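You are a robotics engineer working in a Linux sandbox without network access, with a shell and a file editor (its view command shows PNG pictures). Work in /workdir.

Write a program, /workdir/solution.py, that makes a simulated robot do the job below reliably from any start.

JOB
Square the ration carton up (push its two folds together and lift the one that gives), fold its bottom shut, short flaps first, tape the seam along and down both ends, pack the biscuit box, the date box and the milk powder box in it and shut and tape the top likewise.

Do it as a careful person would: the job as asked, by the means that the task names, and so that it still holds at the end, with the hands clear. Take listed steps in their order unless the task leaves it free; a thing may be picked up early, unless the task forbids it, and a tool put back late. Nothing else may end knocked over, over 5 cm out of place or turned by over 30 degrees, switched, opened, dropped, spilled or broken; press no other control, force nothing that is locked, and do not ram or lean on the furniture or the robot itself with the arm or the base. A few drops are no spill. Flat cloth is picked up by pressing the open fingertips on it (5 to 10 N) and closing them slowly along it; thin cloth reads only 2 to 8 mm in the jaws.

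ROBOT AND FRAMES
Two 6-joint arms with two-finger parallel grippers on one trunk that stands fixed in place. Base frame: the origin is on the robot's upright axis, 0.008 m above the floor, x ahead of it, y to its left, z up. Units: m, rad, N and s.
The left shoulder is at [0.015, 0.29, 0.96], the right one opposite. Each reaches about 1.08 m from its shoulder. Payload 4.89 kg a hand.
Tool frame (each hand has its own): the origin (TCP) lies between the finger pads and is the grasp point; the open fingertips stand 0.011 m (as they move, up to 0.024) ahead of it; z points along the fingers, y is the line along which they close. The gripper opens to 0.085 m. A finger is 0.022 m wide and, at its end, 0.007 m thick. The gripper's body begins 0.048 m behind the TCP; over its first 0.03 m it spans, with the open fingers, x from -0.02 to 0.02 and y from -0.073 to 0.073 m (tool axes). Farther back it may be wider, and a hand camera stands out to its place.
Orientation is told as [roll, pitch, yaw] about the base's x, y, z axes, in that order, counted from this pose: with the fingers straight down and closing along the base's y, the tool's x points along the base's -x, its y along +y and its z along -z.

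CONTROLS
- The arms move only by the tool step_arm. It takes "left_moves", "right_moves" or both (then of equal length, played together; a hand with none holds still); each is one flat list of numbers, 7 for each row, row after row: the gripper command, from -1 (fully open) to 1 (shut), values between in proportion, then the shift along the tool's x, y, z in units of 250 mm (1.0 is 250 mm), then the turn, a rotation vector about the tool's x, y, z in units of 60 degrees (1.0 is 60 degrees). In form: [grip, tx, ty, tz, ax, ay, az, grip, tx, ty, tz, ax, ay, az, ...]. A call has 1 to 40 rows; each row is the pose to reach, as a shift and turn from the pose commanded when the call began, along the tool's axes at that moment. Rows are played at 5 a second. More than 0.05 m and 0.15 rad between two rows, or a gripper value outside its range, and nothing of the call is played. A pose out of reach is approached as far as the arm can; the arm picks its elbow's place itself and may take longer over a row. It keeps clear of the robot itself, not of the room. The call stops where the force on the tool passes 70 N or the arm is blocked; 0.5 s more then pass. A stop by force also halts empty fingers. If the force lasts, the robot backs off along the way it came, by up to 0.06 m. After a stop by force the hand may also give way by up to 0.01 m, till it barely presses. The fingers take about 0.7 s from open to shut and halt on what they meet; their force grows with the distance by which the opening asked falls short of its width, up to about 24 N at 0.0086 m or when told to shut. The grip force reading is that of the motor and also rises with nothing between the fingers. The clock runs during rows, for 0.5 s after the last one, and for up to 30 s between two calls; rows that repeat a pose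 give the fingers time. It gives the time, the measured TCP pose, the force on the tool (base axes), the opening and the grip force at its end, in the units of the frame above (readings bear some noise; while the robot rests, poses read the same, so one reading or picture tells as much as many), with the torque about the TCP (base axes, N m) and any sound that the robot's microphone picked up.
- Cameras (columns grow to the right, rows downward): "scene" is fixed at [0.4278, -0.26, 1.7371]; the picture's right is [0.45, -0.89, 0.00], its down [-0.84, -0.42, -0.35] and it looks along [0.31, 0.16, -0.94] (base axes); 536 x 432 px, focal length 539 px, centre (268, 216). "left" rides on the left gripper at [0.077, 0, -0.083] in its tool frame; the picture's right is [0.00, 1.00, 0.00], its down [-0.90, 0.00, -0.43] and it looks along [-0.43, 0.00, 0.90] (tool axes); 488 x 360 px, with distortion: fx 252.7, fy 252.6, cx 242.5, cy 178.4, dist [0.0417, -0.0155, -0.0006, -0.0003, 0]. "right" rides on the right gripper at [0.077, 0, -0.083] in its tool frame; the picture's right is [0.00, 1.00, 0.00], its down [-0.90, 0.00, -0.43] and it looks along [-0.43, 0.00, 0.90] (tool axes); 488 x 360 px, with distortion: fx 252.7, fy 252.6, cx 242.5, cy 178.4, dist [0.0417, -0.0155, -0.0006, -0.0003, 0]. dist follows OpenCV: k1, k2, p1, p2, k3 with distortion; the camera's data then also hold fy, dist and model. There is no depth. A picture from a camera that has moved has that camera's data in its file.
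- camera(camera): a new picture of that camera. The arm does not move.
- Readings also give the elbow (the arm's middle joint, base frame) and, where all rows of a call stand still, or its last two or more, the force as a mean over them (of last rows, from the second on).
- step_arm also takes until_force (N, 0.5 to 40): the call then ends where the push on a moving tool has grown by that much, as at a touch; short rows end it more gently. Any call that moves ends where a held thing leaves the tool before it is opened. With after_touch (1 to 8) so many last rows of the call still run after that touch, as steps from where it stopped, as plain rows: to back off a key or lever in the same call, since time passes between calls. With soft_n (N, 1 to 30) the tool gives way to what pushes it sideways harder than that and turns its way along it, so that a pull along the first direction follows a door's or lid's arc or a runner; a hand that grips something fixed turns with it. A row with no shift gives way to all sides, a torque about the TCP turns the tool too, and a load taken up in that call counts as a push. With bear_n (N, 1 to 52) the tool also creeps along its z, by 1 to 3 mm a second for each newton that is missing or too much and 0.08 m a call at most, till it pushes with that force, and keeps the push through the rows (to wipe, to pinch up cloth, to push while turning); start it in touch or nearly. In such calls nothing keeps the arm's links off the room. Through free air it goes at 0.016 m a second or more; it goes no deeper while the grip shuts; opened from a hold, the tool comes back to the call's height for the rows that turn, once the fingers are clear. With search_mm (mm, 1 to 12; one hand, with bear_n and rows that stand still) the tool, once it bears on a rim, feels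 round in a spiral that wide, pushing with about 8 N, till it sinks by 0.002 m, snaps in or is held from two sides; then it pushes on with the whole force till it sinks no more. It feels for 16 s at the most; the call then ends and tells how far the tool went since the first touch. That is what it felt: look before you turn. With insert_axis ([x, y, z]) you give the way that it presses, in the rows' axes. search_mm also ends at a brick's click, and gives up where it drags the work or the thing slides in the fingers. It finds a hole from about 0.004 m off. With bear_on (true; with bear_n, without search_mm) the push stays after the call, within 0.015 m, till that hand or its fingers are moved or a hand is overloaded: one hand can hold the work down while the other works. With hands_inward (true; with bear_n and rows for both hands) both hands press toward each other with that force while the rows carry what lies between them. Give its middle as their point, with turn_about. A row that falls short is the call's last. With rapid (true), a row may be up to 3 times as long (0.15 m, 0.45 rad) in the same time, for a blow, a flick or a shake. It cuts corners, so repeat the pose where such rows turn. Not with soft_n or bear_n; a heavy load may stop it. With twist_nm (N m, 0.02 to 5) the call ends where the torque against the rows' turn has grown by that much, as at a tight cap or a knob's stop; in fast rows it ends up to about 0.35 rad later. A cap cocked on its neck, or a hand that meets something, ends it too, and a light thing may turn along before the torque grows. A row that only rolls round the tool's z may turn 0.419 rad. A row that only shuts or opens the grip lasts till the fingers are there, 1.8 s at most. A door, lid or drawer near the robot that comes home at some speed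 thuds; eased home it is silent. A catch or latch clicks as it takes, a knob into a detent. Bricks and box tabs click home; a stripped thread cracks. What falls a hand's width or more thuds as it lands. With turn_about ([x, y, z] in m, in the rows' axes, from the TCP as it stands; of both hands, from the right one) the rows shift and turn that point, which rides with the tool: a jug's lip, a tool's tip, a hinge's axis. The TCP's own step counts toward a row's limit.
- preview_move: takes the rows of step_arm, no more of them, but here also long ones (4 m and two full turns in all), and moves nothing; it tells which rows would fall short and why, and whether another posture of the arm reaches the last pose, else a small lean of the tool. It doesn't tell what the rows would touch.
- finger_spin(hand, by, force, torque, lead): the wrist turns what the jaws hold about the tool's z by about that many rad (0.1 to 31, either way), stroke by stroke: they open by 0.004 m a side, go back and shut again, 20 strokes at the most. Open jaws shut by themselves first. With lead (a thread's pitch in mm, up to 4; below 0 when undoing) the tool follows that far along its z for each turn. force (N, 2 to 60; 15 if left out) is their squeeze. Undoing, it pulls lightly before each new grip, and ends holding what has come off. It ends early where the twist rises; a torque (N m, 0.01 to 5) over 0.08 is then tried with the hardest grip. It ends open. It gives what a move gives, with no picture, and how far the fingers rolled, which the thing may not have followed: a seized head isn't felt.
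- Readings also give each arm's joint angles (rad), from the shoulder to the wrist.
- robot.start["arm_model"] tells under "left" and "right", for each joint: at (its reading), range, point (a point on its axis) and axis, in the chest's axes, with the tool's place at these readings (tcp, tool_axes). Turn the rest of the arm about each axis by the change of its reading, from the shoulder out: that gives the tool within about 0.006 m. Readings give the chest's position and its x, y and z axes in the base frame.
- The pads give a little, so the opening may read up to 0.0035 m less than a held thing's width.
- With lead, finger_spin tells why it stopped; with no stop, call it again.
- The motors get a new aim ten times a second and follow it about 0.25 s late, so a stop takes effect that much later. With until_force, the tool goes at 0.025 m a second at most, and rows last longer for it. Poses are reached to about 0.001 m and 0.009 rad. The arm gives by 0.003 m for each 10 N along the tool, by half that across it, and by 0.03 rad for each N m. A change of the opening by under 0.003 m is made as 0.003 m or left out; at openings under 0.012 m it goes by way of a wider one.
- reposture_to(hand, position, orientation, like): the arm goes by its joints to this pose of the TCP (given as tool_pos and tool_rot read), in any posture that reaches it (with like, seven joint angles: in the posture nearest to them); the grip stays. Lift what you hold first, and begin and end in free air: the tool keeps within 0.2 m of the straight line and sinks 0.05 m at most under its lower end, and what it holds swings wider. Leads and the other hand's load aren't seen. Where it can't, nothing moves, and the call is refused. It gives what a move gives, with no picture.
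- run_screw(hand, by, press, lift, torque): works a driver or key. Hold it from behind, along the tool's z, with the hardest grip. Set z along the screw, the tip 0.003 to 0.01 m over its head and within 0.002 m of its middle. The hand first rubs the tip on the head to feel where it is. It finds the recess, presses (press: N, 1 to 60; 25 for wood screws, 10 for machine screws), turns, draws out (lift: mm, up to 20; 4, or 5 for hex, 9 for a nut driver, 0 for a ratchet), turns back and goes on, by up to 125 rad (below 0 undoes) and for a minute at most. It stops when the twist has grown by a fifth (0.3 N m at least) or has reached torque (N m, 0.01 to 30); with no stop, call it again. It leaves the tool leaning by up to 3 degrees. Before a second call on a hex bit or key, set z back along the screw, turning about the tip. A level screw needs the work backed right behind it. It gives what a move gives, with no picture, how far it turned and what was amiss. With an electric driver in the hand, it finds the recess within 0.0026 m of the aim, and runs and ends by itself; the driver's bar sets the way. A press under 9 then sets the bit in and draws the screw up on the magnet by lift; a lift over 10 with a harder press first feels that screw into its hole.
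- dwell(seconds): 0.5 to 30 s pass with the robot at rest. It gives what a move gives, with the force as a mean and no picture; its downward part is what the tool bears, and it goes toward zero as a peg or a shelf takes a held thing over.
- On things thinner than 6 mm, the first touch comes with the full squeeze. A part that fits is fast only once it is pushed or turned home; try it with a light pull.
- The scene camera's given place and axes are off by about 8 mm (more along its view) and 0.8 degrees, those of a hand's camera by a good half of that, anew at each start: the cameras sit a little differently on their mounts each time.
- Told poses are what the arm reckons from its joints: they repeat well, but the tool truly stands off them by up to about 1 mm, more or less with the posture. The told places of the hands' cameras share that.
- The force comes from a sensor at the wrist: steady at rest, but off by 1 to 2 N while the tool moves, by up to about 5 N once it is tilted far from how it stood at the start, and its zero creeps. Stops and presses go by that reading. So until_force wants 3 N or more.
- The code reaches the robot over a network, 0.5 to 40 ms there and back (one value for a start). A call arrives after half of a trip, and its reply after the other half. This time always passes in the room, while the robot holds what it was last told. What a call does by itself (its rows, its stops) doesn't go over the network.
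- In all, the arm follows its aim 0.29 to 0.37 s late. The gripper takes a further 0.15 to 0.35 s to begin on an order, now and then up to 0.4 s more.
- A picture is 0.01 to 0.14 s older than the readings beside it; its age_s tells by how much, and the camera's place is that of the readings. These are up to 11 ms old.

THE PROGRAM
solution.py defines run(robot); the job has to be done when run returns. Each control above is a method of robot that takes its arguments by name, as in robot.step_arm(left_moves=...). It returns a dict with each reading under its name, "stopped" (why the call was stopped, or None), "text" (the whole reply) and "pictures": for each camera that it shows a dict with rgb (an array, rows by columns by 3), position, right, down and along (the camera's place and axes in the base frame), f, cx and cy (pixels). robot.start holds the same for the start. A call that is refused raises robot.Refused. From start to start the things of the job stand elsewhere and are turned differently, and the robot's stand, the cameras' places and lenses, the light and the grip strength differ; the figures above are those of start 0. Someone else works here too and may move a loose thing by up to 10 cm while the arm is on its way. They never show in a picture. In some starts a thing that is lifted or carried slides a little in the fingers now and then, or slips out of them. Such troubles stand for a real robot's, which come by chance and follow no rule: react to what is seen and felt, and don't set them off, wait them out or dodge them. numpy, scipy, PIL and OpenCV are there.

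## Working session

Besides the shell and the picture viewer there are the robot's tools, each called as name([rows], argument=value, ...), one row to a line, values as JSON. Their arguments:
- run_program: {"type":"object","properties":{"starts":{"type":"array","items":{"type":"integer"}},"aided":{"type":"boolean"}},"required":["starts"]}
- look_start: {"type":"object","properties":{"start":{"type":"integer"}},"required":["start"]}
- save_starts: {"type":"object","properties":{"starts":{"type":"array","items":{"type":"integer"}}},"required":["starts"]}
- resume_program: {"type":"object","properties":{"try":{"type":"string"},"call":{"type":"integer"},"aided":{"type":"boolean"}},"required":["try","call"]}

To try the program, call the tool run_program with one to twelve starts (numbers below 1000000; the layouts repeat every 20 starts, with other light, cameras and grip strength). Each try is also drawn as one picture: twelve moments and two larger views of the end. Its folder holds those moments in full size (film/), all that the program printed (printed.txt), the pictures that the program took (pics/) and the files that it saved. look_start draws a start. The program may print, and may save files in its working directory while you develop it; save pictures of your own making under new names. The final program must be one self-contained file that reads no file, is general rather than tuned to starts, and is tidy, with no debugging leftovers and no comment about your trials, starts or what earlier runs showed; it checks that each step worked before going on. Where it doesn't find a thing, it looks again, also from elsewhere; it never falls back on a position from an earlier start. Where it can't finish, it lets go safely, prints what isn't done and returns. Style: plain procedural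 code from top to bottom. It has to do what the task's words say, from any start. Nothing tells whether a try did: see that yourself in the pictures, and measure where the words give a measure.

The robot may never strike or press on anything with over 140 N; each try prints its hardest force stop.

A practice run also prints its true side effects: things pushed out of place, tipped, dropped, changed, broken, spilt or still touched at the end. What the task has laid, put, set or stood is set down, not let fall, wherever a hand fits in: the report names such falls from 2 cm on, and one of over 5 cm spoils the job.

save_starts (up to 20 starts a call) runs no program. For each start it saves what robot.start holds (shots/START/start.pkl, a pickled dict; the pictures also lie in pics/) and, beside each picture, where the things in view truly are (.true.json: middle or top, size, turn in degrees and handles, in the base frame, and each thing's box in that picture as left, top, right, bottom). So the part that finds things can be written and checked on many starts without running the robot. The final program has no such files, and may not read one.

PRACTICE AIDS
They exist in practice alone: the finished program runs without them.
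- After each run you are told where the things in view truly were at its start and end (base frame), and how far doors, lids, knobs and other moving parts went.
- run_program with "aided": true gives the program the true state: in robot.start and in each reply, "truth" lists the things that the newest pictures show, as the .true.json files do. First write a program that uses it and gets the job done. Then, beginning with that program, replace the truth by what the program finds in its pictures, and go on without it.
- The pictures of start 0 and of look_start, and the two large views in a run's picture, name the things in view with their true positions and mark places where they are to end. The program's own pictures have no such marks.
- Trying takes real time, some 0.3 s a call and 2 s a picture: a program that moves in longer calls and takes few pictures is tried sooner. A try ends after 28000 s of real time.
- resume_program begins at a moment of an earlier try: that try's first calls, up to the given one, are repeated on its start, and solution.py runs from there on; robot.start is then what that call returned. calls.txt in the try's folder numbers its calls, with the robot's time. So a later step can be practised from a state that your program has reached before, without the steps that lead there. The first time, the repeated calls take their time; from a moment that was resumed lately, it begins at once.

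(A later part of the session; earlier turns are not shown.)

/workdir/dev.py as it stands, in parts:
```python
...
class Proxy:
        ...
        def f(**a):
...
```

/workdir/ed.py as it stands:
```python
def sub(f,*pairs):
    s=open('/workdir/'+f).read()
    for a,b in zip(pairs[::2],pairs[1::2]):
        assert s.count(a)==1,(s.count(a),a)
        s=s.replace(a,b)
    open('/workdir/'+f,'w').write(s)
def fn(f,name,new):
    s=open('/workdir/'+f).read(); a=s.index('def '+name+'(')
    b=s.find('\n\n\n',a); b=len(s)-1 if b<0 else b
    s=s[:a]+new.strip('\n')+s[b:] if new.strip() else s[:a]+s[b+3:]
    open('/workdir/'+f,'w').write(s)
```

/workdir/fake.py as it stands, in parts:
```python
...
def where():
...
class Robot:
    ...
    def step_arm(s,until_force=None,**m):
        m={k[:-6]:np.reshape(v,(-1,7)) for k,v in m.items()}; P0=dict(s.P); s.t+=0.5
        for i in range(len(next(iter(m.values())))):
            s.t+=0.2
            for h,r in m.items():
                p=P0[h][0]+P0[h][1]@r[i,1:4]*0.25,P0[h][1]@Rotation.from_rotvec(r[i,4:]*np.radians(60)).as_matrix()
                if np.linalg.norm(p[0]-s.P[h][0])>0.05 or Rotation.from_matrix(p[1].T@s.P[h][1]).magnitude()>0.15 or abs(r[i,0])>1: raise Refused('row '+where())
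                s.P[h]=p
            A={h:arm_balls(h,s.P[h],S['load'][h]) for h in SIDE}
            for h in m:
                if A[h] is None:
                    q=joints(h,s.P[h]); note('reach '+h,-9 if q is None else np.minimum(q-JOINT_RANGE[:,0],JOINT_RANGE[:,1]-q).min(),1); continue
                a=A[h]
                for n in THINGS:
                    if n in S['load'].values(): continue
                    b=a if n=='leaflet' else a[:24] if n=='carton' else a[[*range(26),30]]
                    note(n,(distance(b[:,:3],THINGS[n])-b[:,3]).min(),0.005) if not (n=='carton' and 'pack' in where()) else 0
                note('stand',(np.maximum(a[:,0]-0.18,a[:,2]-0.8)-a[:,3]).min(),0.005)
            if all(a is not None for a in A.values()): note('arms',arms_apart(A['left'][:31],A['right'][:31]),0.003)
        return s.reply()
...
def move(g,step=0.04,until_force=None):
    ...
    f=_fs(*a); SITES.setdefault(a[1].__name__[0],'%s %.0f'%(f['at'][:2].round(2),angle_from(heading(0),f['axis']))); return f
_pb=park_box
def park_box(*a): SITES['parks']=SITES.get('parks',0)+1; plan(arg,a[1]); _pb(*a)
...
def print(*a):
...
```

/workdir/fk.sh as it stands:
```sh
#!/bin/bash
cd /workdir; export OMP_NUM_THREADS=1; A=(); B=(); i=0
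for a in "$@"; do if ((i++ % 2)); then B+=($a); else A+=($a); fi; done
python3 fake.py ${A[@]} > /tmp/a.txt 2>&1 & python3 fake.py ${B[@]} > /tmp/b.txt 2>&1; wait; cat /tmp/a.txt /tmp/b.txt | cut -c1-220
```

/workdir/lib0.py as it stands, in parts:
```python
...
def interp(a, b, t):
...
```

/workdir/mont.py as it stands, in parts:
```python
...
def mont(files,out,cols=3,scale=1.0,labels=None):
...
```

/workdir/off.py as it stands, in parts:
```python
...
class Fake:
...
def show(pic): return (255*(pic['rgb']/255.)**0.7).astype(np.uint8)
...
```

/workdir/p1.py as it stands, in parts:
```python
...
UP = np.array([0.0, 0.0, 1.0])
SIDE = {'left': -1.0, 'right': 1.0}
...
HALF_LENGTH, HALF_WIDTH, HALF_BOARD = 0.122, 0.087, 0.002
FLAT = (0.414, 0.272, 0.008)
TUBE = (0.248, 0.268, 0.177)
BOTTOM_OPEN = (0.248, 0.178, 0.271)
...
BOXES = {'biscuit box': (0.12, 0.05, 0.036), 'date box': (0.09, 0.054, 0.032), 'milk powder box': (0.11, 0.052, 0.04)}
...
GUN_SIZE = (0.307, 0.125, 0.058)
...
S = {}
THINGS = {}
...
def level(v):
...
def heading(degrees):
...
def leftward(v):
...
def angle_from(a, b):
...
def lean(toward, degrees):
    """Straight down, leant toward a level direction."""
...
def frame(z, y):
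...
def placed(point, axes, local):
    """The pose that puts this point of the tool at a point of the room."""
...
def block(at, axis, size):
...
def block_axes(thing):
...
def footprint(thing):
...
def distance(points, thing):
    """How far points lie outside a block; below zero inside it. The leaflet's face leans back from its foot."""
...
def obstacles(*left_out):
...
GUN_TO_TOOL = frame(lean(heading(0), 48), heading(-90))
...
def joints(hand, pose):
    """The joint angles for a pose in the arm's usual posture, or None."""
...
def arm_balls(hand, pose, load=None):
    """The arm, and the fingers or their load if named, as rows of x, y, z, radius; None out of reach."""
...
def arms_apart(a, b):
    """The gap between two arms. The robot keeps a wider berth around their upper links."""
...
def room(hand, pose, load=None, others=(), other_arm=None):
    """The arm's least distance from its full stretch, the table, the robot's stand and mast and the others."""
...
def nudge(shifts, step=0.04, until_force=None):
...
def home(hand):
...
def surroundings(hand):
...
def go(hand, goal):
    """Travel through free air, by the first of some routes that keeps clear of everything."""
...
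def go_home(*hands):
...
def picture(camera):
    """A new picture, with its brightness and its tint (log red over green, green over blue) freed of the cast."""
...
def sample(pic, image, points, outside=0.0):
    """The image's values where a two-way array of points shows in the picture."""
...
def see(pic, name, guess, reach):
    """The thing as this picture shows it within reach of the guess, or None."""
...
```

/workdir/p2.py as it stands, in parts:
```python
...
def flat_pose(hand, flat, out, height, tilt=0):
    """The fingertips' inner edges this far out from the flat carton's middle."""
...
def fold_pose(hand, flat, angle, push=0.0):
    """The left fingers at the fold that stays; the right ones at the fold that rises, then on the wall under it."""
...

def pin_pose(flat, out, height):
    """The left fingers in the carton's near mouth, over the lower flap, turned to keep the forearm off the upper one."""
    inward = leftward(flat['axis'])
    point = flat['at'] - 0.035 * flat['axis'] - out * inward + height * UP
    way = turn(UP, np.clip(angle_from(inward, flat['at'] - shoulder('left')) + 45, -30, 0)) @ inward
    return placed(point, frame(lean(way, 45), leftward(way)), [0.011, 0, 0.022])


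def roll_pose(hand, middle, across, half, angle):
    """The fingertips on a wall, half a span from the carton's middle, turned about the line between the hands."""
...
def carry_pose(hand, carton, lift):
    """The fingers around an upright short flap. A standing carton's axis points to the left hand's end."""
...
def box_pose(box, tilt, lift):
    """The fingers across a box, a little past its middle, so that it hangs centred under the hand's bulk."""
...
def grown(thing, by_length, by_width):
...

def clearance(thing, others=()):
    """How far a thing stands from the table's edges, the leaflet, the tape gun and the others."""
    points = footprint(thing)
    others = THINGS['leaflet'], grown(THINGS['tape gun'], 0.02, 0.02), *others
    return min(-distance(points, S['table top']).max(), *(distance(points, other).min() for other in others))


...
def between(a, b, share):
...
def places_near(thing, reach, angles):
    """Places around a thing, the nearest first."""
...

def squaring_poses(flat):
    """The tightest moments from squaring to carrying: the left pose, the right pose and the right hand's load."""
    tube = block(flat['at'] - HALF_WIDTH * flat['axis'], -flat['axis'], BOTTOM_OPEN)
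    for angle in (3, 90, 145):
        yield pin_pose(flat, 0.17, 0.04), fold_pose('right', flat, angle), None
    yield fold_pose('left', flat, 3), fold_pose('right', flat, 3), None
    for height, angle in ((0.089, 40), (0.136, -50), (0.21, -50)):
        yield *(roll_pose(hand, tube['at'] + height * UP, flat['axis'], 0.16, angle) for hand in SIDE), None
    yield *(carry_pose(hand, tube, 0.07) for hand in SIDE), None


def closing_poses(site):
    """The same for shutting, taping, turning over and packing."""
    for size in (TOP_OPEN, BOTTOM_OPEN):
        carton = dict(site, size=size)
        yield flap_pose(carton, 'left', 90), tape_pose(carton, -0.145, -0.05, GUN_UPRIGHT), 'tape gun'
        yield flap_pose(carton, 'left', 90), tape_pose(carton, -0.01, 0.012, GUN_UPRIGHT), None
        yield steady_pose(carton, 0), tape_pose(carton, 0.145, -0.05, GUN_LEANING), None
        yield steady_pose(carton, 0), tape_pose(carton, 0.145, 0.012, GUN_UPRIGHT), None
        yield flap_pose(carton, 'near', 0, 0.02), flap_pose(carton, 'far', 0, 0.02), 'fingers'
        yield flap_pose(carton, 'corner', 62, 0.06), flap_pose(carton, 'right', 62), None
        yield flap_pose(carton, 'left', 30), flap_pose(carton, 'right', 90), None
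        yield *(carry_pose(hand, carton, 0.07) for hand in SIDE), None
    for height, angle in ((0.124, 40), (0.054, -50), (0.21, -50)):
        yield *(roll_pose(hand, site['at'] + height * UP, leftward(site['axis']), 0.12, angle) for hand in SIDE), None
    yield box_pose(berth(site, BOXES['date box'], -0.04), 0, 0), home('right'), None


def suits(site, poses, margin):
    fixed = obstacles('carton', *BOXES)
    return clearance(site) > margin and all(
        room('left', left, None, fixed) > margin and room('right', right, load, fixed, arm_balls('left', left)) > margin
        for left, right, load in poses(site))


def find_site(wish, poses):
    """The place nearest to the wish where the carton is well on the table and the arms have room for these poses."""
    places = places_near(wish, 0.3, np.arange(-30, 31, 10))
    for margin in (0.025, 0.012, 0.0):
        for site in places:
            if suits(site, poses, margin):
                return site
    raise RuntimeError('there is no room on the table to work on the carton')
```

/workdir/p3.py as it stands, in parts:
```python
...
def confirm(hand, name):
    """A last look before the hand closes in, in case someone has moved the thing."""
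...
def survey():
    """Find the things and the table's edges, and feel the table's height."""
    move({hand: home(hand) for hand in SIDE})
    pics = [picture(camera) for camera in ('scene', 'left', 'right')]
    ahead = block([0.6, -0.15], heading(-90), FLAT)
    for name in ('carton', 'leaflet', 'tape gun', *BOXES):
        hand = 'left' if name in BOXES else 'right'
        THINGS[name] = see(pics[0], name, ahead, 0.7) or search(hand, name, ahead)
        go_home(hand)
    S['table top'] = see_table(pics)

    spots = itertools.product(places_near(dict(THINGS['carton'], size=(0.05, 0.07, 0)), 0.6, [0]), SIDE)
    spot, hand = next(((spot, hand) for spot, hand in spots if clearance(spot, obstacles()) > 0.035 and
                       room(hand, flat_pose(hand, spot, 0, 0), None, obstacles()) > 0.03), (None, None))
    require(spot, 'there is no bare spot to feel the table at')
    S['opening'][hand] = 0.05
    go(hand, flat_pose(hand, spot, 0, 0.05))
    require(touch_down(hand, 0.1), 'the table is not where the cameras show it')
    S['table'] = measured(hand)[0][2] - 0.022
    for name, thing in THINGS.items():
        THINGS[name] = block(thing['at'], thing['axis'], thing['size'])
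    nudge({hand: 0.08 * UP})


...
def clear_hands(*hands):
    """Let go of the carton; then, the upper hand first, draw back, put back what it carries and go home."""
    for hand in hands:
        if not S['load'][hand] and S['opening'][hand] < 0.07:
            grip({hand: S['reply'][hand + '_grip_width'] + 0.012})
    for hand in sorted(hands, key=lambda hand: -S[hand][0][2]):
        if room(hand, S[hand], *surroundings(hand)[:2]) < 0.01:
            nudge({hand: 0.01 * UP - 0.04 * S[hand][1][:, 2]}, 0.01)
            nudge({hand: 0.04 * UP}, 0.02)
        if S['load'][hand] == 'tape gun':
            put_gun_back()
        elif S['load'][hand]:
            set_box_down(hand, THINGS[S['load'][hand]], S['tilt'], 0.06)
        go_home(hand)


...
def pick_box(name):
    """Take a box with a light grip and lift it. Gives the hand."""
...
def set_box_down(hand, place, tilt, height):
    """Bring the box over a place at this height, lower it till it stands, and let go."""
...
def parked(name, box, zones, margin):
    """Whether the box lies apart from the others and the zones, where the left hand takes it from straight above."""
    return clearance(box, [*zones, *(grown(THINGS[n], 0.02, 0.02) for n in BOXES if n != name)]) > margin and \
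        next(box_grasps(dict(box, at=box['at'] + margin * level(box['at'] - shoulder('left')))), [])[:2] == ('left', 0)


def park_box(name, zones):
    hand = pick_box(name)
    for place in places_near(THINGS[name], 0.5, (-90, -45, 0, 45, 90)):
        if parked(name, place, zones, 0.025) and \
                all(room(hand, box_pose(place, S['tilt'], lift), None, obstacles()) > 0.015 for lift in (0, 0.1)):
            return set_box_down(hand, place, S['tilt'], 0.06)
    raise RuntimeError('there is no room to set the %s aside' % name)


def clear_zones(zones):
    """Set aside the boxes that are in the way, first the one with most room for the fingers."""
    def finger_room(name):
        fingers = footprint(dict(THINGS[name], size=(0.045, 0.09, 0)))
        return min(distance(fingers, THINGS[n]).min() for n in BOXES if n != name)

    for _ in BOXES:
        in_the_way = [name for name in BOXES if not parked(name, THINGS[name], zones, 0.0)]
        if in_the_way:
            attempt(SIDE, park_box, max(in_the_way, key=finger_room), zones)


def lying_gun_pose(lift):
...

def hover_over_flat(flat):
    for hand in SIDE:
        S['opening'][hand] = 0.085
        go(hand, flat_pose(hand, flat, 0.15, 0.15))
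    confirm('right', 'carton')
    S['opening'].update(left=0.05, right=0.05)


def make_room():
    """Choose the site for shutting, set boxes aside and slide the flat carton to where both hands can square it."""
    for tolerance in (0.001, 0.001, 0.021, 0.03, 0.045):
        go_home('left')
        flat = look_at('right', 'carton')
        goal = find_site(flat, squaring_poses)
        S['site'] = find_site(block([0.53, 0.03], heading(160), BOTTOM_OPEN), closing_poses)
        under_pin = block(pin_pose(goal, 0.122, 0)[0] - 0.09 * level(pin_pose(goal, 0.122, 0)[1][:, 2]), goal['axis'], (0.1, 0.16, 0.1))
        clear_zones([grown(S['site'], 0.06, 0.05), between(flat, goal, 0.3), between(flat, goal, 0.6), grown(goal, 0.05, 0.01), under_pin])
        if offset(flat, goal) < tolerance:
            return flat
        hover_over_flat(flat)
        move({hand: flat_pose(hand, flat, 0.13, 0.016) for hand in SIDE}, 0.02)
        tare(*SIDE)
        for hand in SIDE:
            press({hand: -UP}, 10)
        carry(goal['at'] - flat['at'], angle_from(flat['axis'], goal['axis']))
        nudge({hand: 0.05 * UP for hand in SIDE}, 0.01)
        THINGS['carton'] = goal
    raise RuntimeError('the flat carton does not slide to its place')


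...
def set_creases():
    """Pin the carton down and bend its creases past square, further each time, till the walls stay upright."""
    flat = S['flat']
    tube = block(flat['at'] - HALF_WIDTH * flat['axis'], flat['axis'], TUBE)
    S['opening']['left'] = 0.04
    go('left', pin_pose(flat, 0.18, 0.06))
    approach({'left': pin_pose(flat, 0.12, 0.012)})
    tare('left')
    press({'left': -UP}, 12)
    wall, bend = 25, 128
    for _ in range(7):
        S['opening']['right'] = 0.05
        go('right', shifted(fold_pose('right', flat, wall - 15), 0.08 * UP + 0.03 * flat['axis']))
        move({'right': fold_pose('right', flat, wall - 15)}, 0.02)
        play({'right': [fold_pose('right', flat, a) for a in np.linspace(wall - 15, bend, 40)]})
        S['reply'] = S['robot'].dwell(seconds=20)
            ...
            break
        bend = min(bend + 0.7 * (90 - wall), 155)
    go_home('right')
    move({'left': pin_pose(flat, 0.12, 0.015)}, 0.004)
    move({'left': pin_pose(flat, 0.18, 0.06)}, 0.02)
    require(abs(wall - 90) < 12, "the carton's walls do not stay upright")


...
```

View /workdir/v/a.png

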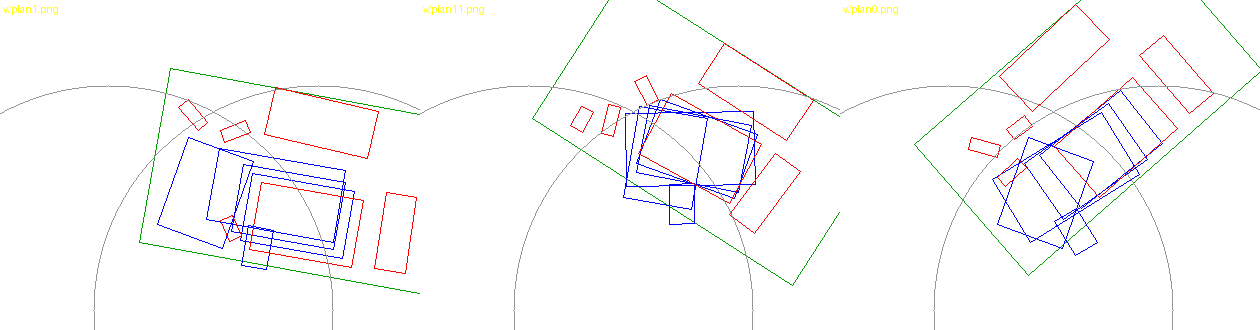

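```bash
cd /workdir && cat > e.py <<'E'
from ed import *
fn('p2.py','pin_pose','''
def pin_pose(flat, out, height):
    """The left fingers in the carton's near mouth, over the flap that lies on the table."""
    inward = leftward(flat['axis'])
    point = flat['at'] - 0.035 * flat['axis'] - out * inward + height * UP
    return placed(point, frame(lean(inward, 45), -flat['axis']), [0.011, 0, 0.022])
''')
fn('p2.py','squaring_poses','''
def squaring_poses(flat):
    """The tightest moments from squaring to carrying: the left pose, the right pose and the right hand's load."""
    tube = block(flat['at'] - HALF_WIDTH * flat['axis'], -flat['axis'], BOTTOM_OPEN)
    for angle in (3, 90, 145):
        yield pin_pose(flat, 0.12, 0.004), fold_pose('right', flat, angle), None
    yield pin_pose(flat, 0.16, 0.05), home('right'), None
    yield fold_pose('left', flat, 3), fold_pose('right', flat, 3), None
    for height, angle in ((0.089, 40), (0.136, -50), (0.21, -50)):
        yield *(roll_pose(hand, tube['at'] + height * UP, flat['axis'], 0.16, angle) for hand in SIDE), None
    yield *(carry_pose(hand, tube, 0.07) for hand in SIDE), None
''')
sub('p2.py',"leftward(site['axis']), 0.12, angle)","leftward(site['axis']), 0.13, angle)")
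fn('p2.py','suits','''
def suits(site, poses, margin):
    fixed = obstacles('carton', *BOXES)
    if site['size'] == FLAT:
        arm = arm_balls('left', pin_pose(site, 0.12, 0.004))
        if arm is None or (distance(arm[:21, :3], dict(site, size=(FLAT[0], *TUBE[1:]))) - arm[:21, 3]).min() < margin:
            return False
    return clearance(site) > margin and all(
        room('left', left, None, fixed) > margin and room('right', right, load, fixed, arm_balls('left', left)) > margin
        for left, right, load in poses(site))


def low_parts(site, poses):
    """The patches of the table where the hands come lower than a box is high."""
    parts = np.vstack([arm_balls(hand, pose, load if hand == 'right' and load else 'fingers')
                       for *pair, load in poses(site) for hand, pose in zip(SIDE, pair)])
    return [block(part, site['axis'], (2 * part[3] + 0.01, 2 * part[3] + 0.01, 1.0))
            for part in parts if part[2] - part[3] < S['table'] + 0.055]
''')
sub('p3.py','''        under_pin = block(pin_pose(goal, 0.122, 0)[0] - 0.09 * level(pin_pose(goal, 0.122, 0)[1][:, 2]), goal['axis'], (0.1, 0.16, 0.1))
        clear_zones([grown(S['site'], 0.06, 0.05), between(flat, goal, 0.3), between(flat, goal, 0.6), grown(goal, 0.05, 0.01), under_pin])
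''','''        clear_zones([between(flat, goal, 0.3), between(flat, goal, 0.6), grown(goal, 0.05, 0.01), grown(S['site'], 0.04, 0.04),
                     *low_parts(goal, squaring_poses), *low_parts(S['site'], closing_poses)])
''',"go('left', pin_pose(flat, 0.18, 0.06))","go('left', pin_pose(flat, 0.17, 0.06))","move({'left': pin_pose(flat, 0.18, 0.06)}","move({'left': pin_pose(flat, 0.17, 0.06)}",
"grown(THINGS[n], 0.02, 0.02) for n in BOXES","grown(THINGS[n], 0.01, 0.015) for n in BOXES",
"    for _ in BOXES:\n        in_the_way","    for _ in range(2 * len(BOXES)):\n        in_the_way",
"        if room(hand, S[hand], *surroundings(hand)[:2]) < 0.01:\n","        if any(distance(S[hand][0], thing) < 0.04 for thing in obstacles()):\n")
fn('p3.py','park_box','''
def park_box(name, zones):
    """Set a box down clear of the zones. One that the left hand cannot take is first brought within its reach."""
    hand = pick_box(name)
    places = places_near(THINGS[name], 0.5, range(-90, 91, 30))
    for margin, place in itertools.product((0.025, 0.01), places):
        if parked(name, place, [THINGS['carton'], *(zones if hand == 'left' else [])], margin) and \\
                all(room(hand, box_pose(place, S['tilt'], lift), None, obstacles()) > 0.015 for lift in (0, 0.1)):
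            return set_box_down(hand, place, S['tilt'], 0.06)
    raise RuntimeError('there is no room to set the %s aside' % name)
''')
fn('p2.py','clearance','''
def stands_clear(thing, margin, others=()):
    """Whether a thing keeps this margin from the table's edges, the leaflet, the tape gun and the others."""
    points = footprint(thing)
    others = THINGS['leaflet'], grown(THINGS['tape gun'], 0.02, 0.02), *others
    return distance(points, S['table top']).max() < -margin and all(distance(points, other).min() > margin for other in others)
''')
sub('p2.py',"clearance(site) > margin and all(","stands_clear(site, margin) and all(")
sub('p3.py',"clearance(spot, obstacles()) > 0.035","stands_clear(spot, 0.035, obstacles())",
"clearance(box, [*zones, *(grown(THINGS[n], 0.01, 0.015) for n in BOXES if n != name)]) > margin","stands_clear(box, margin, [*(grown(THINGS[n], 0.01, 0.015) for n in BOXES if n != name), *zones])")
sub('fake.py',"else a[[*range(26),30]]","else a[[*range(26),30]]+[0,0,0.015*(n=='tape gun'),0]")
E
python3 e.py;  ./fk.sh $(seq 0 19)
```

```text
0 {'s': '[ 0.67 -0.13] -68', 'c': '[0.53 0.03] 160', 'parks': 3} t=830 cpu=11
2 {'s': '[ 0.66 -0.15] -69', 'c': '[0.53 0.03] 160', 'parks': 3} t=840 cpu=12 
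      carton (0.004, 'set_creases:1037')
4 {'s': '[ 0.49 -0.13] -84', 'c': '[0.49 0.03] 150', 'parks': 3} t=829 cpu=13 
      stand (0.005, 'set_creases:1038')
6 {'s': '[ 0.71 -0.18] -84', 'c': '[ 0.67 -0.03] 170', 'parks': 2} t=867 cpu=13
8 {'s': '[ 0.61 -0.27] -87', 'c': '[0.55 0.05] 160', 'parks': 3} t=850 cpu=12 
      arms (-0.003, 'set_creases:1038') 
      leaflet (0.001, 'tape_seam:1200/put_gun_back:945')
10 {'s': '[ 0.64 -0.26] -78', 'c': '[0.55 0.03] 160', 'parks': 3} t=801 cpu=12
12 {'s': '[ 0.57 -0.16] -76', 'c': '[0.51 0.03] 160', 'parks': 3} t=811 cpu=12 
      arms (-0.006, 'set_creases:1038')
14 {'s': '[ 0.54 -0.26] -96', 'c': '[0.53 0.03] 160', 'parks': 3} t=780 cpu=11 
      arms (-0.004, 'set_creases:1017/go:362')
16 {'s': '[ 0.48 -0.23] -94', 'c': '[0.51 0.03] 150', 'parks': 2} t=818 cpu=14 
      arms (-0.004, 'set_creases:1017/go:362')
18 {'s': '[ 0.49 -0.1 ] -90', 'c': '[0.53 0.03] 160', 'parks': 2} t=805 cpu=13 
      reach right (-0.05, 'tape_seam:1180/pick_gun:932/go:362')
1 {'s': '[ 0.5  -0.27] -100', 'c': '[0.53 0.03] 160', 'parks': 3} t=844 cpu=17 
      arms (-0.002, 'set_creases:1017/go:362')
3 {'s': '[ 0.58 -0.19] -82', 'c': '[0.53 0.03] 160', 'parks': 2} t=764 cpu=12 
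      arms (-0.004, 'set_creases:1038')
5 {'s': '[ 0.49 -0.16] -86', 'c': '[0.49 0.03] 150', 'parks': 3} t=825 cpu=13 
      reach right (0.056, 'tape_seam:1180/pick_gun:940')
7 {'s': '[ 0.49 -0.14] -93', 'c': '[0.53 0.03] 160', 'parks': 2} t=801 cpu=11 
      reach right (-0.189, 'tape_seam:1200/put_gun_back:945')
9 {'s': '[ 0.64 -0.17] -102', 'c': '[0.57 0.07] 160', 'parks': 3} t=847 cpu=13
   !! no clear way for the left hand [('push_folds_together', 993), ('make_room', 980), ('hover_over_flat', 964), ('go', 361), ('require', 49), ('require', 211)]
11 {'s': '[ 0.71 -0.23] -89', 'c': '[ 0.67 -0.13] 170', 'parks': 3} t=146 cpu=20
   !! there is no room on the table to work on the carton [('push_folds_together', 993), ('make_room', 974), ('find_site', 62), ('find_site', 742)]
13 {} t=71 cpu=5
15 {'s': '[ 0.5 -0.2] -88', 'c': '[0.49 0.03] 150', 'parks': 3} t=828 cpu=13 
      arms (-0.009, 'set_creases:1017/go:362')
17 {'s': '[ 0.51 -0.26] -99', 'c': '[0.53 0.03] 160', 'parks': 3} t=807 cpu=13
   !! there is no room on the table to work on the carton [('push_folds_together', 993), ('make_room', 974), ('find_site', 62), ('find_site', 742)]
19 {} t=85 cpu=6
```

```bash
cd /workdir && cat > e.py <<'E'
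from ed import *
sub('p2.py',"frame(lean(inward, 45), -flat['axis'])","frame(lean(inward, np.interp(out, [0.12, 0.16], [45, 25])), -flat['axis'])")
sub('p3.py',"    go('left', pin_pose(flat, 0.17, 0.06))","    go_home('right')\n    go('left', pin_pose(flat, 0.165, 0.06))","move({'left': pin_pose(flat, 0.17, 0.06)}","move({'left': pin_pose(flat, 0.165, 0.06)}",
"""        hover_over_flat(flat)
        move({hand: flat_pose(hand, flat, 0.13, 0.016) for hand in SIDE}, 0.02)
""","""        hover_over_flat(flat)
        nudge({hand: -0.12 * UP for hand in SIDE}, 0.02)
""")
sub('p2.py',"pin_pose(flat, 0.16, 0.05), home","pin_pose(flat, 0.165, 0.06), home")
fn('p3.py','hover_over_flat','''
def hover_over_flat(flat):
    """Both hands over the flat carton's two halves, leaning only where they would not reach otherwise."""
    for hand in SIDE:
        poses = [flat_pose(hand, flat, 0.14, 0.137 + 0.022 * np.sin(np.radians(tilt)), tilt) for tilt in (0, 15, 30)]
        S['opening'][hand] = 0.085
        go(hand, max(poses, key=lambda pose: min(room(hand, pose), 0.02)))
    confirm('right', 'carton')
    S['opening'].update(left=0.05, right=0.05)
''')
E
python3 e.py;  ./fk.sh $(seq 0 18); cat > t17.py <<'E'
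from off import *
import json
for s in range(20):
    T0,TB=pickle.load(open(f'v/things{s}.pkl','rb')); S.update(table=0.74,load={})
    g=[t for f in glob.glob(f'shots/{s}/pics/*.true.json') for t in (lambda j:j if isinstance(j,list) else j['things'])(json.load(open(f))) if 'gun' in t['name']]
    e=T0.get('tape gun')
    THINGS['tape gun']=block(g[0]['centre'],heading(g[0]['yaw']),GUN_SIZE) if g else e
    if not THINGS['tape gun']: print(s); continue
    t=THINGS['tape gun']
    print(s,bool(g),t['at'][:2],round(angle_from(heading(0),t['axis'])),joints('right',lying_gun_pose(0)),joints('right',lying_gun_pose(0.09)))
E
python3 t17.py
```

```text
0 {'s': '[ 0.67 -0.13] -68', 'c': '[0.53 0.03] 160', 'parks': 3} t=831 cpu=13
2 {'s': '[ 0.66 -0.15] -69', 'c': '[0.53 0.03] 160', 'parks': 3} t=840 cpu=12 
      carton (0.004, 'set_creases:1040')
   !! no clear way for the left hand [('tip_carton', 1072), ('tip_over', 1050), ('go', 361), ('require', 49), ('require', 211)]
4 {'s': '[ 0.45 -0.13] -84', 'c': '[0.49 0.03] 150', 'parks': 3} t=264 cpu=10 
      stand (-0.009, 'set_creases:1041')
6 {'s': '[ 0.71 -0.18] -84', 'c': '[ 0.67 -0.03] 170', 'parks': 2} t=871 cpu=13
8 {'s': '[ 0.61 -0.27] -77', 'c': '[0.55 0.05] 160', 'parks': 3} t=829 cpu=9 
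      leaflet (0.001, 'tape_seam:1203/put_gun_back:945')
10 {'s': '[ 0.58 -0.26] -78', 'c': '[0.55 0.03] 160', 'parks': 3} t=802 cpu=11 
      arms (-0.01, 'set_creases:1040') 
      carton (0.002, 'set_creases:1040')
12 {'s': '[ 0.55 -0.18] -76', 'c': '[0.51 0.03] 160', 'parks': 3} t=814 cpu=11 
      carton (0.001, 'set_creases:1040')
14 {'s': '[ 0.54 -0.28] -96', 'c': '[0.53 0.03] 160', 'parks': 3} t=784 cpu=12
16 {'s': '[ 0.46 -0.17] -84', 'c': '[0.51 0.03] 150', 'parks': 2} t=824 cpu=14
18 {'s': '[ 0.45 -0.12] -90', 'c': '[0.53 0.03] 160', 'parks': 2} t=810 cpu=12 
      stand (-0.005, 'set_creases:1041') 
      reach right (-0.05, 'tape_seam:1183/pick_gun:932/go:362')
1 {'s': '[ 0.5  -0.27] -100', 'c': '[0.53 0.03] 160', 'parks': 3} t=847 cpu=19
3 {'s': '[ 0.56 -0.19] -82', 'c': '[0.53 0.03] 160', 'parks': 2} t=768 cpu=12
5 {'s': '[ 0.47 -0.16] -86', 'c': '[0.49 0.03] 150', 'parks': 3} t=831 cpu=13 
      reach right (0.056, 'tape_seam:1183/pick_gun:940')
7 {'s': '[ 0.49 -0.14] -93', 'c': '[0.53 0.03] 160', 'parks': 2} t=805 cpu=11 
      reach right (-0.189, 'tape_seam:1203/put_gun_back:945')
9 {'s': '[ 0.64 -0.17] -102', 'c': '[0.57 0.07] 160', 'parks': 3} t=850 cpu=13
11 {'s': '[ 0.71 -0.23] -89', 'c': '[ 0.67 -0.13] 170', 'parks': 3} t=858 cpu=37 
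      reach right (0.039, 'tape_seam:1183/pick_gun:932/go:362')
   !! there is no room on the table to work on the carton [('push_folds_together', 995), ('make_room', 977), ('find_site', 62), ('find_site', 742)]
13 {'s': '[ 0.44 -0.07] -102'} t=71 cpu=11
15 {'s': '[ 0.5 -0.2] -88', 'c': '[0.49 0.03] 150', 'parks': 3} t=833 cpu=13
17 {'s': '[ 0.51 -0.26] -99', 'c': '[0.53 0.03] 160', 'parks': 3} t=811 cpu=12
0 False [ 1.004 -0.494] 41 [-0.46   1.197  0.999  2.602  0.816  2.131] [-0.46   1.062  1.018  2.486  0.816  2.131]
1 True [ 0.372 -0.723] -1 [-1.742  0.452  2.654  2.938  0.746  1.344] [-1.742  0.028  2.615  2.474  0.746  1.344]
2 True [ 0.924 -0.401] 30 [-0.362  0.992  1.518  3.122  0.958  2.456] [-0.362  0.83   1.539  2.981  0.958  2.456]
3 True [ 0.635 -0.539] 13 [-0.828  0.726  2.394  3.622  0.868  2.274] [-0.828  0.414  2.418  3.333  0.868  2.274]
4 True [ 0.472 -0.533] 16 [-1.289  0.587  2.8    3.39   0.733  1.574] [-1.289 -0.029  2.771  2.745  0.733  1.574]
5 True [ 0.548 -0.479] 16 [-0.929  0.735  2.675  3.785  0.803  2.087] [-0.929  0.25   2.697  3.322  0.803  2.087]
6 True [ 0.656 -0.504] 9 [-0.7    0.763  2.384  3.776  0.974  2.484] [-0.7    0.451  2.416  3.496  0.974  2.484]
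7 True [ 0.487 -0.475] -8 [-0.934  1.321  2.878  4.861  1.012  2.544] [-0.934  0.527  2.989  4.178  1.012  2.544]
8 True [ 0.722 -0.601] 6 [-0.751  0.795  2.127  3.551  0.975  2.485] [-0.751  0.556  2.153  3.338  0.975  2.485]
9 True [ 0.806 -0.523] 2 [-0.498  0.859  1.969  3.591  1.183  2.765] [-0.498  0.646  1.999  3.408  1.183  2.765]
10 True [ 0.762 -0.577] 39 [-0.751  0.803  1.8    2.755  0.744  1.776] [-0.751  0.627  1.798  2.577  0.744  1.776]
11 True [ 0.532 -0.514] -35 [-0.424  0.931  2.657  4.416  1.71  -3.015] [-0.424  0.454  2.725  4.008  1.71  -3.015]
12
13 True [ 0.41  -0.661] 21 [-1.55   0.397  2.526  2.564  0.796  1.077] [-1.55   0.07   2.477  2.188  0.796  1.077]
14 True [ 0.518 -0.589] 7 [-1.186  0.68   2.661  3.622  0.77   1.953] [-1.186  0.214  2.671  3.166  0.77   1.953]
15 True [ 0.685 -0.51 ] 16 [-0.703  0.751  2.271  3.575  0.905  2.355] [-0.703  0.479  2.295  3.327  0.905  2.355]
16 True [ 0.49  -0.603] 15 [-1.297  0.54   2.63   3.184  0.733  1.589] [-1.297  0.119  2.611  2.744  0.733  1.589]
17 True [ 0.469 -0.664] 19 [-1.392  0.483  2.481  2.797  0.746  1.345] [-1.392  0.164  2.45   2.447  0.746  1.345]
18 True [ 0.505 -0.484] 10 [-1.061  0.872  2.822  4.044  0.793  2.05 ] [-1.061  0.171  2.849  3.371  0.793  2.05 ]
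19 True [ 0.494 -0.686] 26 [-1.324  0.518  2.311  2.605  0.756  1.267] [-1.324  0.263  2.281  2.32   0.756  1.267]
```

```bash
cd /workdir && cat > t18.py <<'E'
from off import *
import off
S.update(table=0.74,load={})
for at,yaw in (((0.487,-0.475),-8),((0.505,-0.484),10),((0.472,-0.533),16),((0.532,-0.514),-35)):
    print(at,yaw)
    for ln,dx in ((48,0),(40,0),(32,0),(24,0),(48,0.03),(48,0.06)):
        off.GUN_TO_TOOL=frame(lean(heading(0), ln), heading(-90))
        THINGS['tape gun']=block(np.array(at)+[dx,0],heading(yaw),GUN_SIZE)
        print('  ',ln,dx,*[joints('right',lying_gun_pose(h))[[2,3,5]] for h in (0,0.05,0.09,0.15)])
off.GUN_TO_TOOL=GUN_TO_TOOL
def rooms(f,poses):
    fx=obstacles('carton',*BOXES); o=[]
    for l,r,ld in poses(f):
        a,b=arm_balls('left',l),arm_balls('right',r,ld)
        o.append((room('left',l,None,fx),room('right',r,ld,fx),-1 if a is None or b is None else arms_apart(a,b)))
    return np.array(o)
for s in (13,11):
    T,tb=pickle.load(open(f'v/things{s}.pkl','rb')); THINGS.clear(); THINGS.update(T); S['table top']=tb
    print(s,T['leaflet'])
    L=[(rooms(p,closing_poses).min(),p) for p in places_near(block([0.53,0.03],heading(160),BOTTOM_OPEN),0.3,np.arange(-40,41,10))[::2] if stands_clear(p,0)]
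    L.sort(key=lambda x:-x[0])
    for m,p in L[:4]: print(round(m,3),p['at'],angle_from(heading(0),p['axis']))
    print(rooms(L[0][1],closing_poses).T)
E
python3 t18.py
```

```text
(0.487, -0.475) -8
   48 0 [2.878 4.861 2.544] [2.964 4.629 2.544] [2.989 4.178 2.544] [2.925 3.324 2.544]
   40 0 [2.879 4.412 2.574] [2.918 4.019 2.574] [2.905 3.591 2.574] [2.822 3.031 2.574]
   32 0 [2.838 3.945 2.606] [2.842 3.554 2.606] [2.809 3.225 2.606] [2.72  2.817 2.606]
   24 0 [2.77  3.549 2.641] [2.751 3.215 2.641] [2.711 2.959 2.641] [2.619 2.633 2.641]
   48 0.03 [2.794 4.604 2.664] [2.859 4.358 2.664] [2.879 4.047 2.664] [2.843 3.497 2.664]
   48 0.06 [2.712 4.43  2.746] [2.766 4.208 2.746] [2.782 3.967 2.746] [2.757 3.555 2.746]
(0.505, -0.484) 10
   48 0 [2.822 4.044 2.05 ] [2.857 3.711 2.05 ] [2.849 3.371 2.05 ] [2.782 2.888 2.05 ]
   40 0 [2.79  3.777 2.116] [2.8   3.442 2.116] [2.776 3.15  2.116] [2.699 2.761 2.116]
   32 0 [2.737 3.519 2.178] [2.728 3.214 2.178] [2.695 2.969 2.178] [2.613 2.644 2.178]
   24 0 [2.669 3.285 2.237] [2.648 3.017 2.237] [2.61  2.809 2.237] [2.525 2.529 2.237]
   48 0.03 [2.732 3.997 2.191] [2.767 3.734 2.191] [2.766 3.476 2.191] [2.719 3.081 2.191]
   48 0.06 [2.646 3.949 2.297] [2.679 3.73  2.297] [2.682 3.522 2.297] [2.647 3.192 2.297]
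(0.472, -0.533) 16
   48 0 [2.8   3.39  1.574] [2.802 3.038 1.574] [2.771 2.745 1.574] [2.687 2.366 1.574]
   40 0 [2.768 3.32  1.702] [2.757 2.991 1.702] [2.721 2.73  1.702] [2.633 2.394 1.702]
   32 0 [2.722 3.217 1.809] [2.701 2.919 1.809] [2.66  2.689 1.809] [2.571 2.389 1.809]
   24 0 [2.665 3.1   1.903] [2.637 2.833 1.903] [2.594 2.629 1.903] [2.504 2.359 1.903]
   48 0.03 [2.73  3.482 1.741] [2.74  3.194 1.741] [2.721 2.944 1.741] [2.654 2.594 1.741]
   48 0.06 [2.654 3.536 1.882] [2.67  3.296 1.882] [2.659 3.083 1.882] [2.606 2.768 1.882]
(0.532, -0.514) -35
   48 0 [ 2.657  4.416 -3.015] [ 2.708  4.217 -3.015] [ 2.725  4.008 -3.015] [ 2.707  3.65  -3.015]
   40 0 [ 2.665  4.105 -3.011] [ 2.693  3.872 -3.011] [ 2.691  3.654 -3.011] [ 2.648  3.318 -3.011]
   32 0 [ 2.644  3.778 -3.011] [ 2.65   3.536 -3.011] [ 2.633  3.329 -3.011] [ 2.574  3.029 -3.011]
   24 0 [ 2.597  3.461 -3.014] [ 2.587  3.23  -3.014] [ 2.559  3.043 -3.014] [ 2.489  2.778 -3.014]
   48 0.03 [ 2.582  4.277 -2.984] [ 2.625  4.096 -2.984] [ 2.64   3.917 -2.984] [ 2.624  3.617 -2.984]
   48 0.06 [ 2.505  4.16  -2.959] [ 2.543  3.996 -2.959] [ 2.556  3.84  -2.959] [ 2.542  3.581 -2.959]
13 {'at': array([ 0.721, -0.195,  0.731]), 'axis': array([ 0.148, -0.989,  0.   ]), 'size': (0.42, 0.193, 0.265)}
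-0.011 [0.57 0.15 0.74] 160.0
-0.02 [ 0.43 -0.01  0.74] 180.0
-0.02 [0.59 0.13 0.74] 169.99999999999997
-0.029 [ 0.45 -0.01  0.74] 169.99999999999997
[[ 0.105  0.105  0.105  0.105  0.105  0.105  0.105  0.105  0.105  0.105  0.105  0.105  0.105  0.105  0.105  0.105  0.105  0.026  0.098  0.065]
 [-0.011  0.087  0.051  0.105  0.049  0.056  0.041  0.059 -0.011  0.105  0.075  0.105  0.022  0.097  0.083  0.03   0.085  0.026  0.105  0.105]
 [ 0.19   0.085  0.005  0.116  0.226  0.16   0.057  0.11   0.19   0.085  0.002  0.116  0.226  0.16   0.057  0.11   0.324  0.338  0.326  0.363]]
11 {'at': array([ 0.934, -0.492,  0.74 ]), 'axis': array([-0.545, -0.839,  0.   ]), 'size': (0.42, 0.193, 0.265), 'fit': np.float32(0.7988405)}
0.015 [ 0.67 -0.13  0.74] 169.99999999999997
0.009 [ 0.67 -0.15  0.74] 169.99999999999997
-0.013 [ 0.69 -0.11  0.74] 180.0
-0.014 [ 0.65 -0.23  0.74] -170.0
[[0.105 0.105 0.105 0.105 0.105 0.105 0.105 0.105 0.105 0.105 0.105 0.105 0.105 0.105 0.105 0.105 0.105 0.026 0.015 0.06 ]
 [0.029 0.105 0.102 0.105 0.105 0.105 0.105 0.101 0.077 0.105 0.105 0.105 0.084 0.105 0.105 0.067 0.105 0.026 0.105 0.105]
 [0.163 0.085 0.236 0.116 0.078 0.16  0.057 0.073 0.142 0.085 0.236 0.116 0.051 0.16  0.057 0.073 0.338 0.338 0.338 0.291]]
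```

```bash
cd /workdir && cat > t18.py <<'E'
from off import *
import off
S.update(table=0.74,load={})
def rooms(f,poses):
    fx=obstacles('carton',*BOXES); o=[]
    for l,r,ld in poses(f):
        a,b=arm_balls('left',l),arm_balls('right',r,ld)
        o.append((room('left',l,None,fx),room('right',r,ld,fx),-1 if a is None or b is None else arms_apart(a,b)))
        if min(o[-1])<-0.02: break
    return np.array(o)
for s,ln in ((13,48),(13,32)):
    off.GUN_TO_TOOL=frame(lean(heading(0), ln), heading(-90))
    T,tb=pickle.load(open(f'v/things{s}.pkl','rb')); THINGS.clear(); THINGS.update(T); S['table top']=tb; S['table']=T['leaflet']['at'][2]
    for ang in range(110,200,10):
        L=[(rooms(p,closing_poses).min(),p) for p in places_near(block([0.53,0.03],heading(ang),BOTTOM_OPEN),0.3,[0]) if stands_clear(p,0.01)]
        m,p=max(L,key=lambda x:x[0]); R=rooms(p,closing_poses)
        print(ln,ang,round(m,3),p['at'],[(int(i),int(j),round(float(R[i,j]),3)) for i,j in zip(*np.where(R<0.02))])
E
python3 t18.py
```

```text
48 110 -0.02 [ 0.45  -0.23   0.731] [(2, 2, -0.02)]
48 120 -0.02 [0.53  0.19  0.731] [(0, 1, -0.02)]
48 130 -0.022 [0.51  0.11  0.731] [(0, 1, -0.022)]
48 140 -0.021 [0.51  0.19  0.731] [(0, 1, -0.021)]
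48 150 -0.021 [0.45  0.13  0.731] [(0, 1, -0.021)]
48 160 -0.011 [0.57  0.15  0.731] [(0, 1, -0.011), (2, 2, 0.005), (8, 1, -0.011), (10, 2, 0.002)]
48 170 -0.02 [ 0.47  -0.25   0.731] [(0, 1, -0.02)]
48 180 -0.021 [ 0.45  -0.17   0.731] [(0, 1, -0.021)]
48 190 -0.02 [ 0.45  -0.19   0.731] [(0, 1, -0.02)]
32 110 -0.018 [0.51  0.17  0.731] [(2, 2, 0.003), (3, 2, -0.006), (10, 2, -0.018), (11, 2, -0.012), (16, 2, -0.014), (17, 1, 0.006), (18, 0, 0.016)]
32 120 -0.02 [ 0.45  -0.07   0.731] [(2, 2, -0.008), (10, 2, -0.02)]
32 130 -0.022 [0.51  0.11  0.731] [(0, 1, -0.022)]
32 140 -0.021 [0.51  0.19  0.731] [(0, 1, -0.021)]
32 150 -0.021 [0.45  0.13  0.731] [(0, 1, -0.021)]
32 160 -0.017 [0.57  0.15  0.731] [(0, 1, -0.017), (8, 1, -0.011)]
32 170 -0.02 [0.49  0.23  0.731] [(2, 2, -0.02)]
32 180 -0.02 [0.53  0.13  0.731] [(0, 1, -0.02)]
32 190 -0.02 [ 0.45  -0.19   0.731] [(0, 1, -0.02)]
```

```bash
cd /workdir && cat > t18.py <<'E'
from off import *
import off
S.update(table=0.74,load={})
def why(f,poses,lim=0.02):
    o=[]
    for i,(l,r,ld) in enumerate(poses(f)):
        A={'left':arm_balls('left',l),'right':arm_balls('right',r,ld)}
        for (h,a),p in zip(A.items(),(l,r)):
            if a is None: o.append('%d:%s q=%s'%(i,h[0],None if joints(h,p) is None else joints(h,p).round(2))); continue
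            for n,g in [(n,distance(a[:,:3],THINGS[n])) for n in ('leaflet','tape gun')]+[('stand',np.maximum(a[:,0]-0.18,a[:,2]-0.8)),('table',a[:,2]-S['table'])]:
                g=g-a[:,3]
                if g.min()<lim: o.append('%d:%s%d-%s %.3f'%(i,h[0],g.argmin(),n[:4],g.min()))
        if all(a is not None for a in A.values()) and arms_apart(*A.values())<lim:
            a,b=A.values(); g=np.linalg.norm(a[:, None, :3] - b[None, :, :3], axis=2) - a[:, None, 3] - b[None, :, 3]
            o.append('%d:l%d-r%d %.3f'%(i,*np.unravel_index(g.argmin(),g.shape),arms_apart(a,b)))
    P=footprint(f)
    return 'edge %.3f leaf %.3f '%(-distance(P,S['table top']).max(),distance(P,THINGS['leaflet']).min())+'; '.join(o)
def use(s):
    T,tb=pickle.load(open(f'v/things{s}.pkl','rb')); THINGS.clear(); THINGS.update(T); S['table top']=tb; S['table']=T['leaflet']['at'][2]
if __name__=='__main__':
  use(13)
  for x,y,a in ((0.45,-0.05,140),(0.45,-0.1,140),(0.44,-0.15,150),(0.42,-0.2,170),(0.45,0.03,140),(0.47,0.07,150),(0.47,0.1,160),(0.5,0.13,160),(0.57,0.15,160),(0.57,0.19,160),(0.6,0.19,160),(0.6,0.19,150),(0.62,0.17,170)):
    print(x,y,a,why(block([x,y],heading(a),BOTTOM_OPEN),closing_poses))
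E
python3 t18.py
```

```text
0.45 -0.05 140 edge 0.028 leaf 0.001 16:r q=[ 0.54  0.67  2.81  4.4   1.83 -0.72]; 17:l21-leaf 0.019
0.45 -0.1 140 edge 0.034 leaf 0.008 16:r q=[ 0.26  0.94  2.94  4.82  1.61 -0.89]; 17:l21-leaf -0.031; 18:l23-leaf 0.002
0.44 -0.15 150 edge 0.033 leaf 0.022 16:r q=None; 17:l23-leaf -0.031; 18:l22-leaf 0.018
0.42 -0.2 170 edge 0.038 leaf 0.056 0:r43-leaf 0.016; 2:r q=[ 1.2   1.27  3.06 -0.89  2.06 -0.88]; 4:l21-r2 0.017; 10:r q=[ 1.2  -0.45  2.97  3.59  2.06 -0.88]; 12:l21-r4 0.018; 16:r q=[-1.08 -0.53  2.94  2.08  0.67 -2.89]; 17:l22-leaf 0.019
0.45 0.03 140 edge 0.020 leaf 0.011 0:r43-leaf 0.014; 2:l1-r23 -0.032; 4:l q=[ 0.25 -0.08  2.89  3.55  1.26 -0.33]; 10:l2-r24 -0.035
0.47 0.07 150 edge 0.038 leaf 0.019 0:r43-leaf -0.031; 2:l1-r24 -0.007; 4:l q=[ 0.32 -0.05  2.89  3.62  1.43 -0.14]; 5:l q=[-0.41 -0.07  2.83  2.35  0.4  -0.77]; 8:r43-leaf 0.011; 10:l2-r24 -0.011
0.47 0.1 160 edge 0.043 leaf 0.028 0:r43-leaf -0.046; 2:l0-r25 0.016; 4:l q=[ 0.51 -0.01  2.86  3.63  1.68  0.11]; 5:l q=[-0.52 -0.17  3.    2.56  0.38 -0.62]; 8:r43-leaf -0.011; 10:l2-r25 0.016; 13:l q=[-0.52 -0.81  2.81  1.74  0.38 -0.62]
0.5 0.13 160 edge 0.069 leaf 0.009 0:r43-leaf -0.020; 2:l0-r25 -0.002; 4:l q=[ 0.28 -0.05  2.9   3.63  1.52 -0.05]; 5:l q=[-0.58 -0.16  2.9   2.33  0.4  -0.77]; 8:r43-leaf -0.020; 10:l2-r25 -0.005
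0.57 0.15 160 edge 0.091 leaf 0.016 0:r43-leaf -0.011; 2:l1-r23 0.005; 8:r43-leaf -0.011; 10:l2-r24 0.002
0.57 0.19 160 edge 0.051 leaf 0.055 0:r30-leaf 0.003; 2:l1-r23 -0.031; 4:l q=[-0.11 -0.05  2.87  3.55  1.25 -0.34]; 10:l2-r23 -0.033; 12:r q=None
0.6 0.19 160 edge 0.048 leaf 0.051 0:r30-leaf -0.023; 2:l1-r22 -0.018; 4:r q=[ 0.61  1.23  0.18  1.27  1.67 -0.61]; 10:l2-r23 -0.022; 12:r q=None; 15:r q=None; 17:r26-leaf -0.004
0.6 0.19 150 edge 0.032 leaf 0.041 0:r43-leaf -0.006; 2:l1-r21 -0.084; 8:r43-leaf -0.006; 10:l3-r22 -0.087; 12:r q=None
0.62 0.17 170 edge 0.084 leaf 0.042 0:r30-leaf -0.013; 4:r q=None; 7:r q=[ 0.54  1.22  0.09  1.3   1.57 -0.85]; 12:r q=None; 15:r q=None; 17:r26-leaf -0.049
```

```bash
cd /workdir && cat > t19.py <<'E'
from off import *
import json
ims=[]
for s in range(20):
    st=pickle.load(open(f'shots/{s}/start.pkl','rb'))
    tr={t['name']:t for f in glob.glob(f'shots/{s}/pics/*.true.json') for t in (lambda j:j if isinstance(j,list) else j['things'])(json.load(open(f)))}
    if 'leaflet' not in tr: continue
    L=tr['leaflet']; S.clear(); S.update(table=L['foot_top_z'][0],robot=Fake(st['pictures']['scene'],'scene'),mount={},cast={})
    pic=picture('scene'); ahead=block([0.6,-0.15],heading(-90),FLAT)
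    THINGS['carton']=see(pic,'carton',ahead,0.7); f=see(pic,'leaflet',ahead,0.7)
    if not f: print(s,None); continue
    e=[(b['at']-tr[n]['centre']) for n in BOXES if n in tr for b in [see(pic,n,ahead,0.7)] if b]
    print(s,L.get('size'),np.round((f['at']-L['centre'])@block_axes(f)*1000)[:2],np.round(np.median(e,0)@block_axes(f)*1000)[:2],round(angle_from(heading(L['yaw']),f['axis']),1),round(float(f['fit']),2))
    ax=heading(L['yaw']); foot=block(L['centre'],ax,0)['at']-0.0965*leftward(ax)+np.median(e,0)*[1,1,0]
    P=foot+np.arange(-0.26,0.26,0.002)[None,:,None]*ax+np.arange(1.2,-0.2,-0.002/0.304)[:,None,None]*(0.15*leftward(ax)+0.265*UP)
    im=sample(pic,show(pic),P).astype(np.uint8)
    for x in (-0.21,-0.153,-0.051,0.051,0.153,0.21):
        for v in (0,0.22,0.63,1): cv2.circle(im,(int((x+0.26)/0.002),int((1.2-v)*152)),2,(255,0,0),-1)
    ims.append(Image.fromarray(im))
mont(ims,'v/a.png',5,1)
E
python3 t19.py
```

```text
1 [0.42, 0.193, 0.265] [-12.   9.] [ -4. -14.] -1.0 0.7
3 [0.42, 0.193, 0.265] [-15.  31.] [-5. 22.] -2.5 0.77
4 [0.42, 0.193, 0.265] [18. 17.] [-1. 13.] -1.5 0.63
5 [0.42, 0.193, 0.265] [26. -4.] [ 1. -7.] 0.5 0.82
7 [0.42, 0.193, 0.265] [31.  3.] [ 4. -0.] 1.0 0.78
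8 [0.42, 0.193, 0.265] [21. 19.] [4. 5.] 3.0 0.82
9 [0.42, 0.193, 0.265] [16.  6.] [-10.  -2.] 2.5 0.85
11 [0.42, 0.193, 0.265] [43. 12.] [10. 10.] 1.0 0.8
12 [0.42, 0.193, 0.265] [-6.  8.] [-28.  10.] 1.0 0.81
13 [0.42, 0.193, 0.265] [ 9. -3.] [-8.  1.] -1.0 0.75
14 [0.42, 0.193, 0.265] [-21.  10.] [-15.  13.] -4.0 0.77
15 [0.42, 0.193, 0.265] [28. -2.] [-0. -0.] 1.5 0.8
16 [0.42, 0.193, 0.265] [29.  6.] [-3.  1.] 0.0 0.76
17 [0.42, 0.193, 0.265] [14. 12.] [0. 5.] 5.5 0.8
18 [0.42, 0.193, 0.265] [31.  2.] [ 4. -7.] 0.5 0.8
19 [0.42, 0.193, 0.265] [-31. -16.] [ -2. -17.] -6.5 0.6
```

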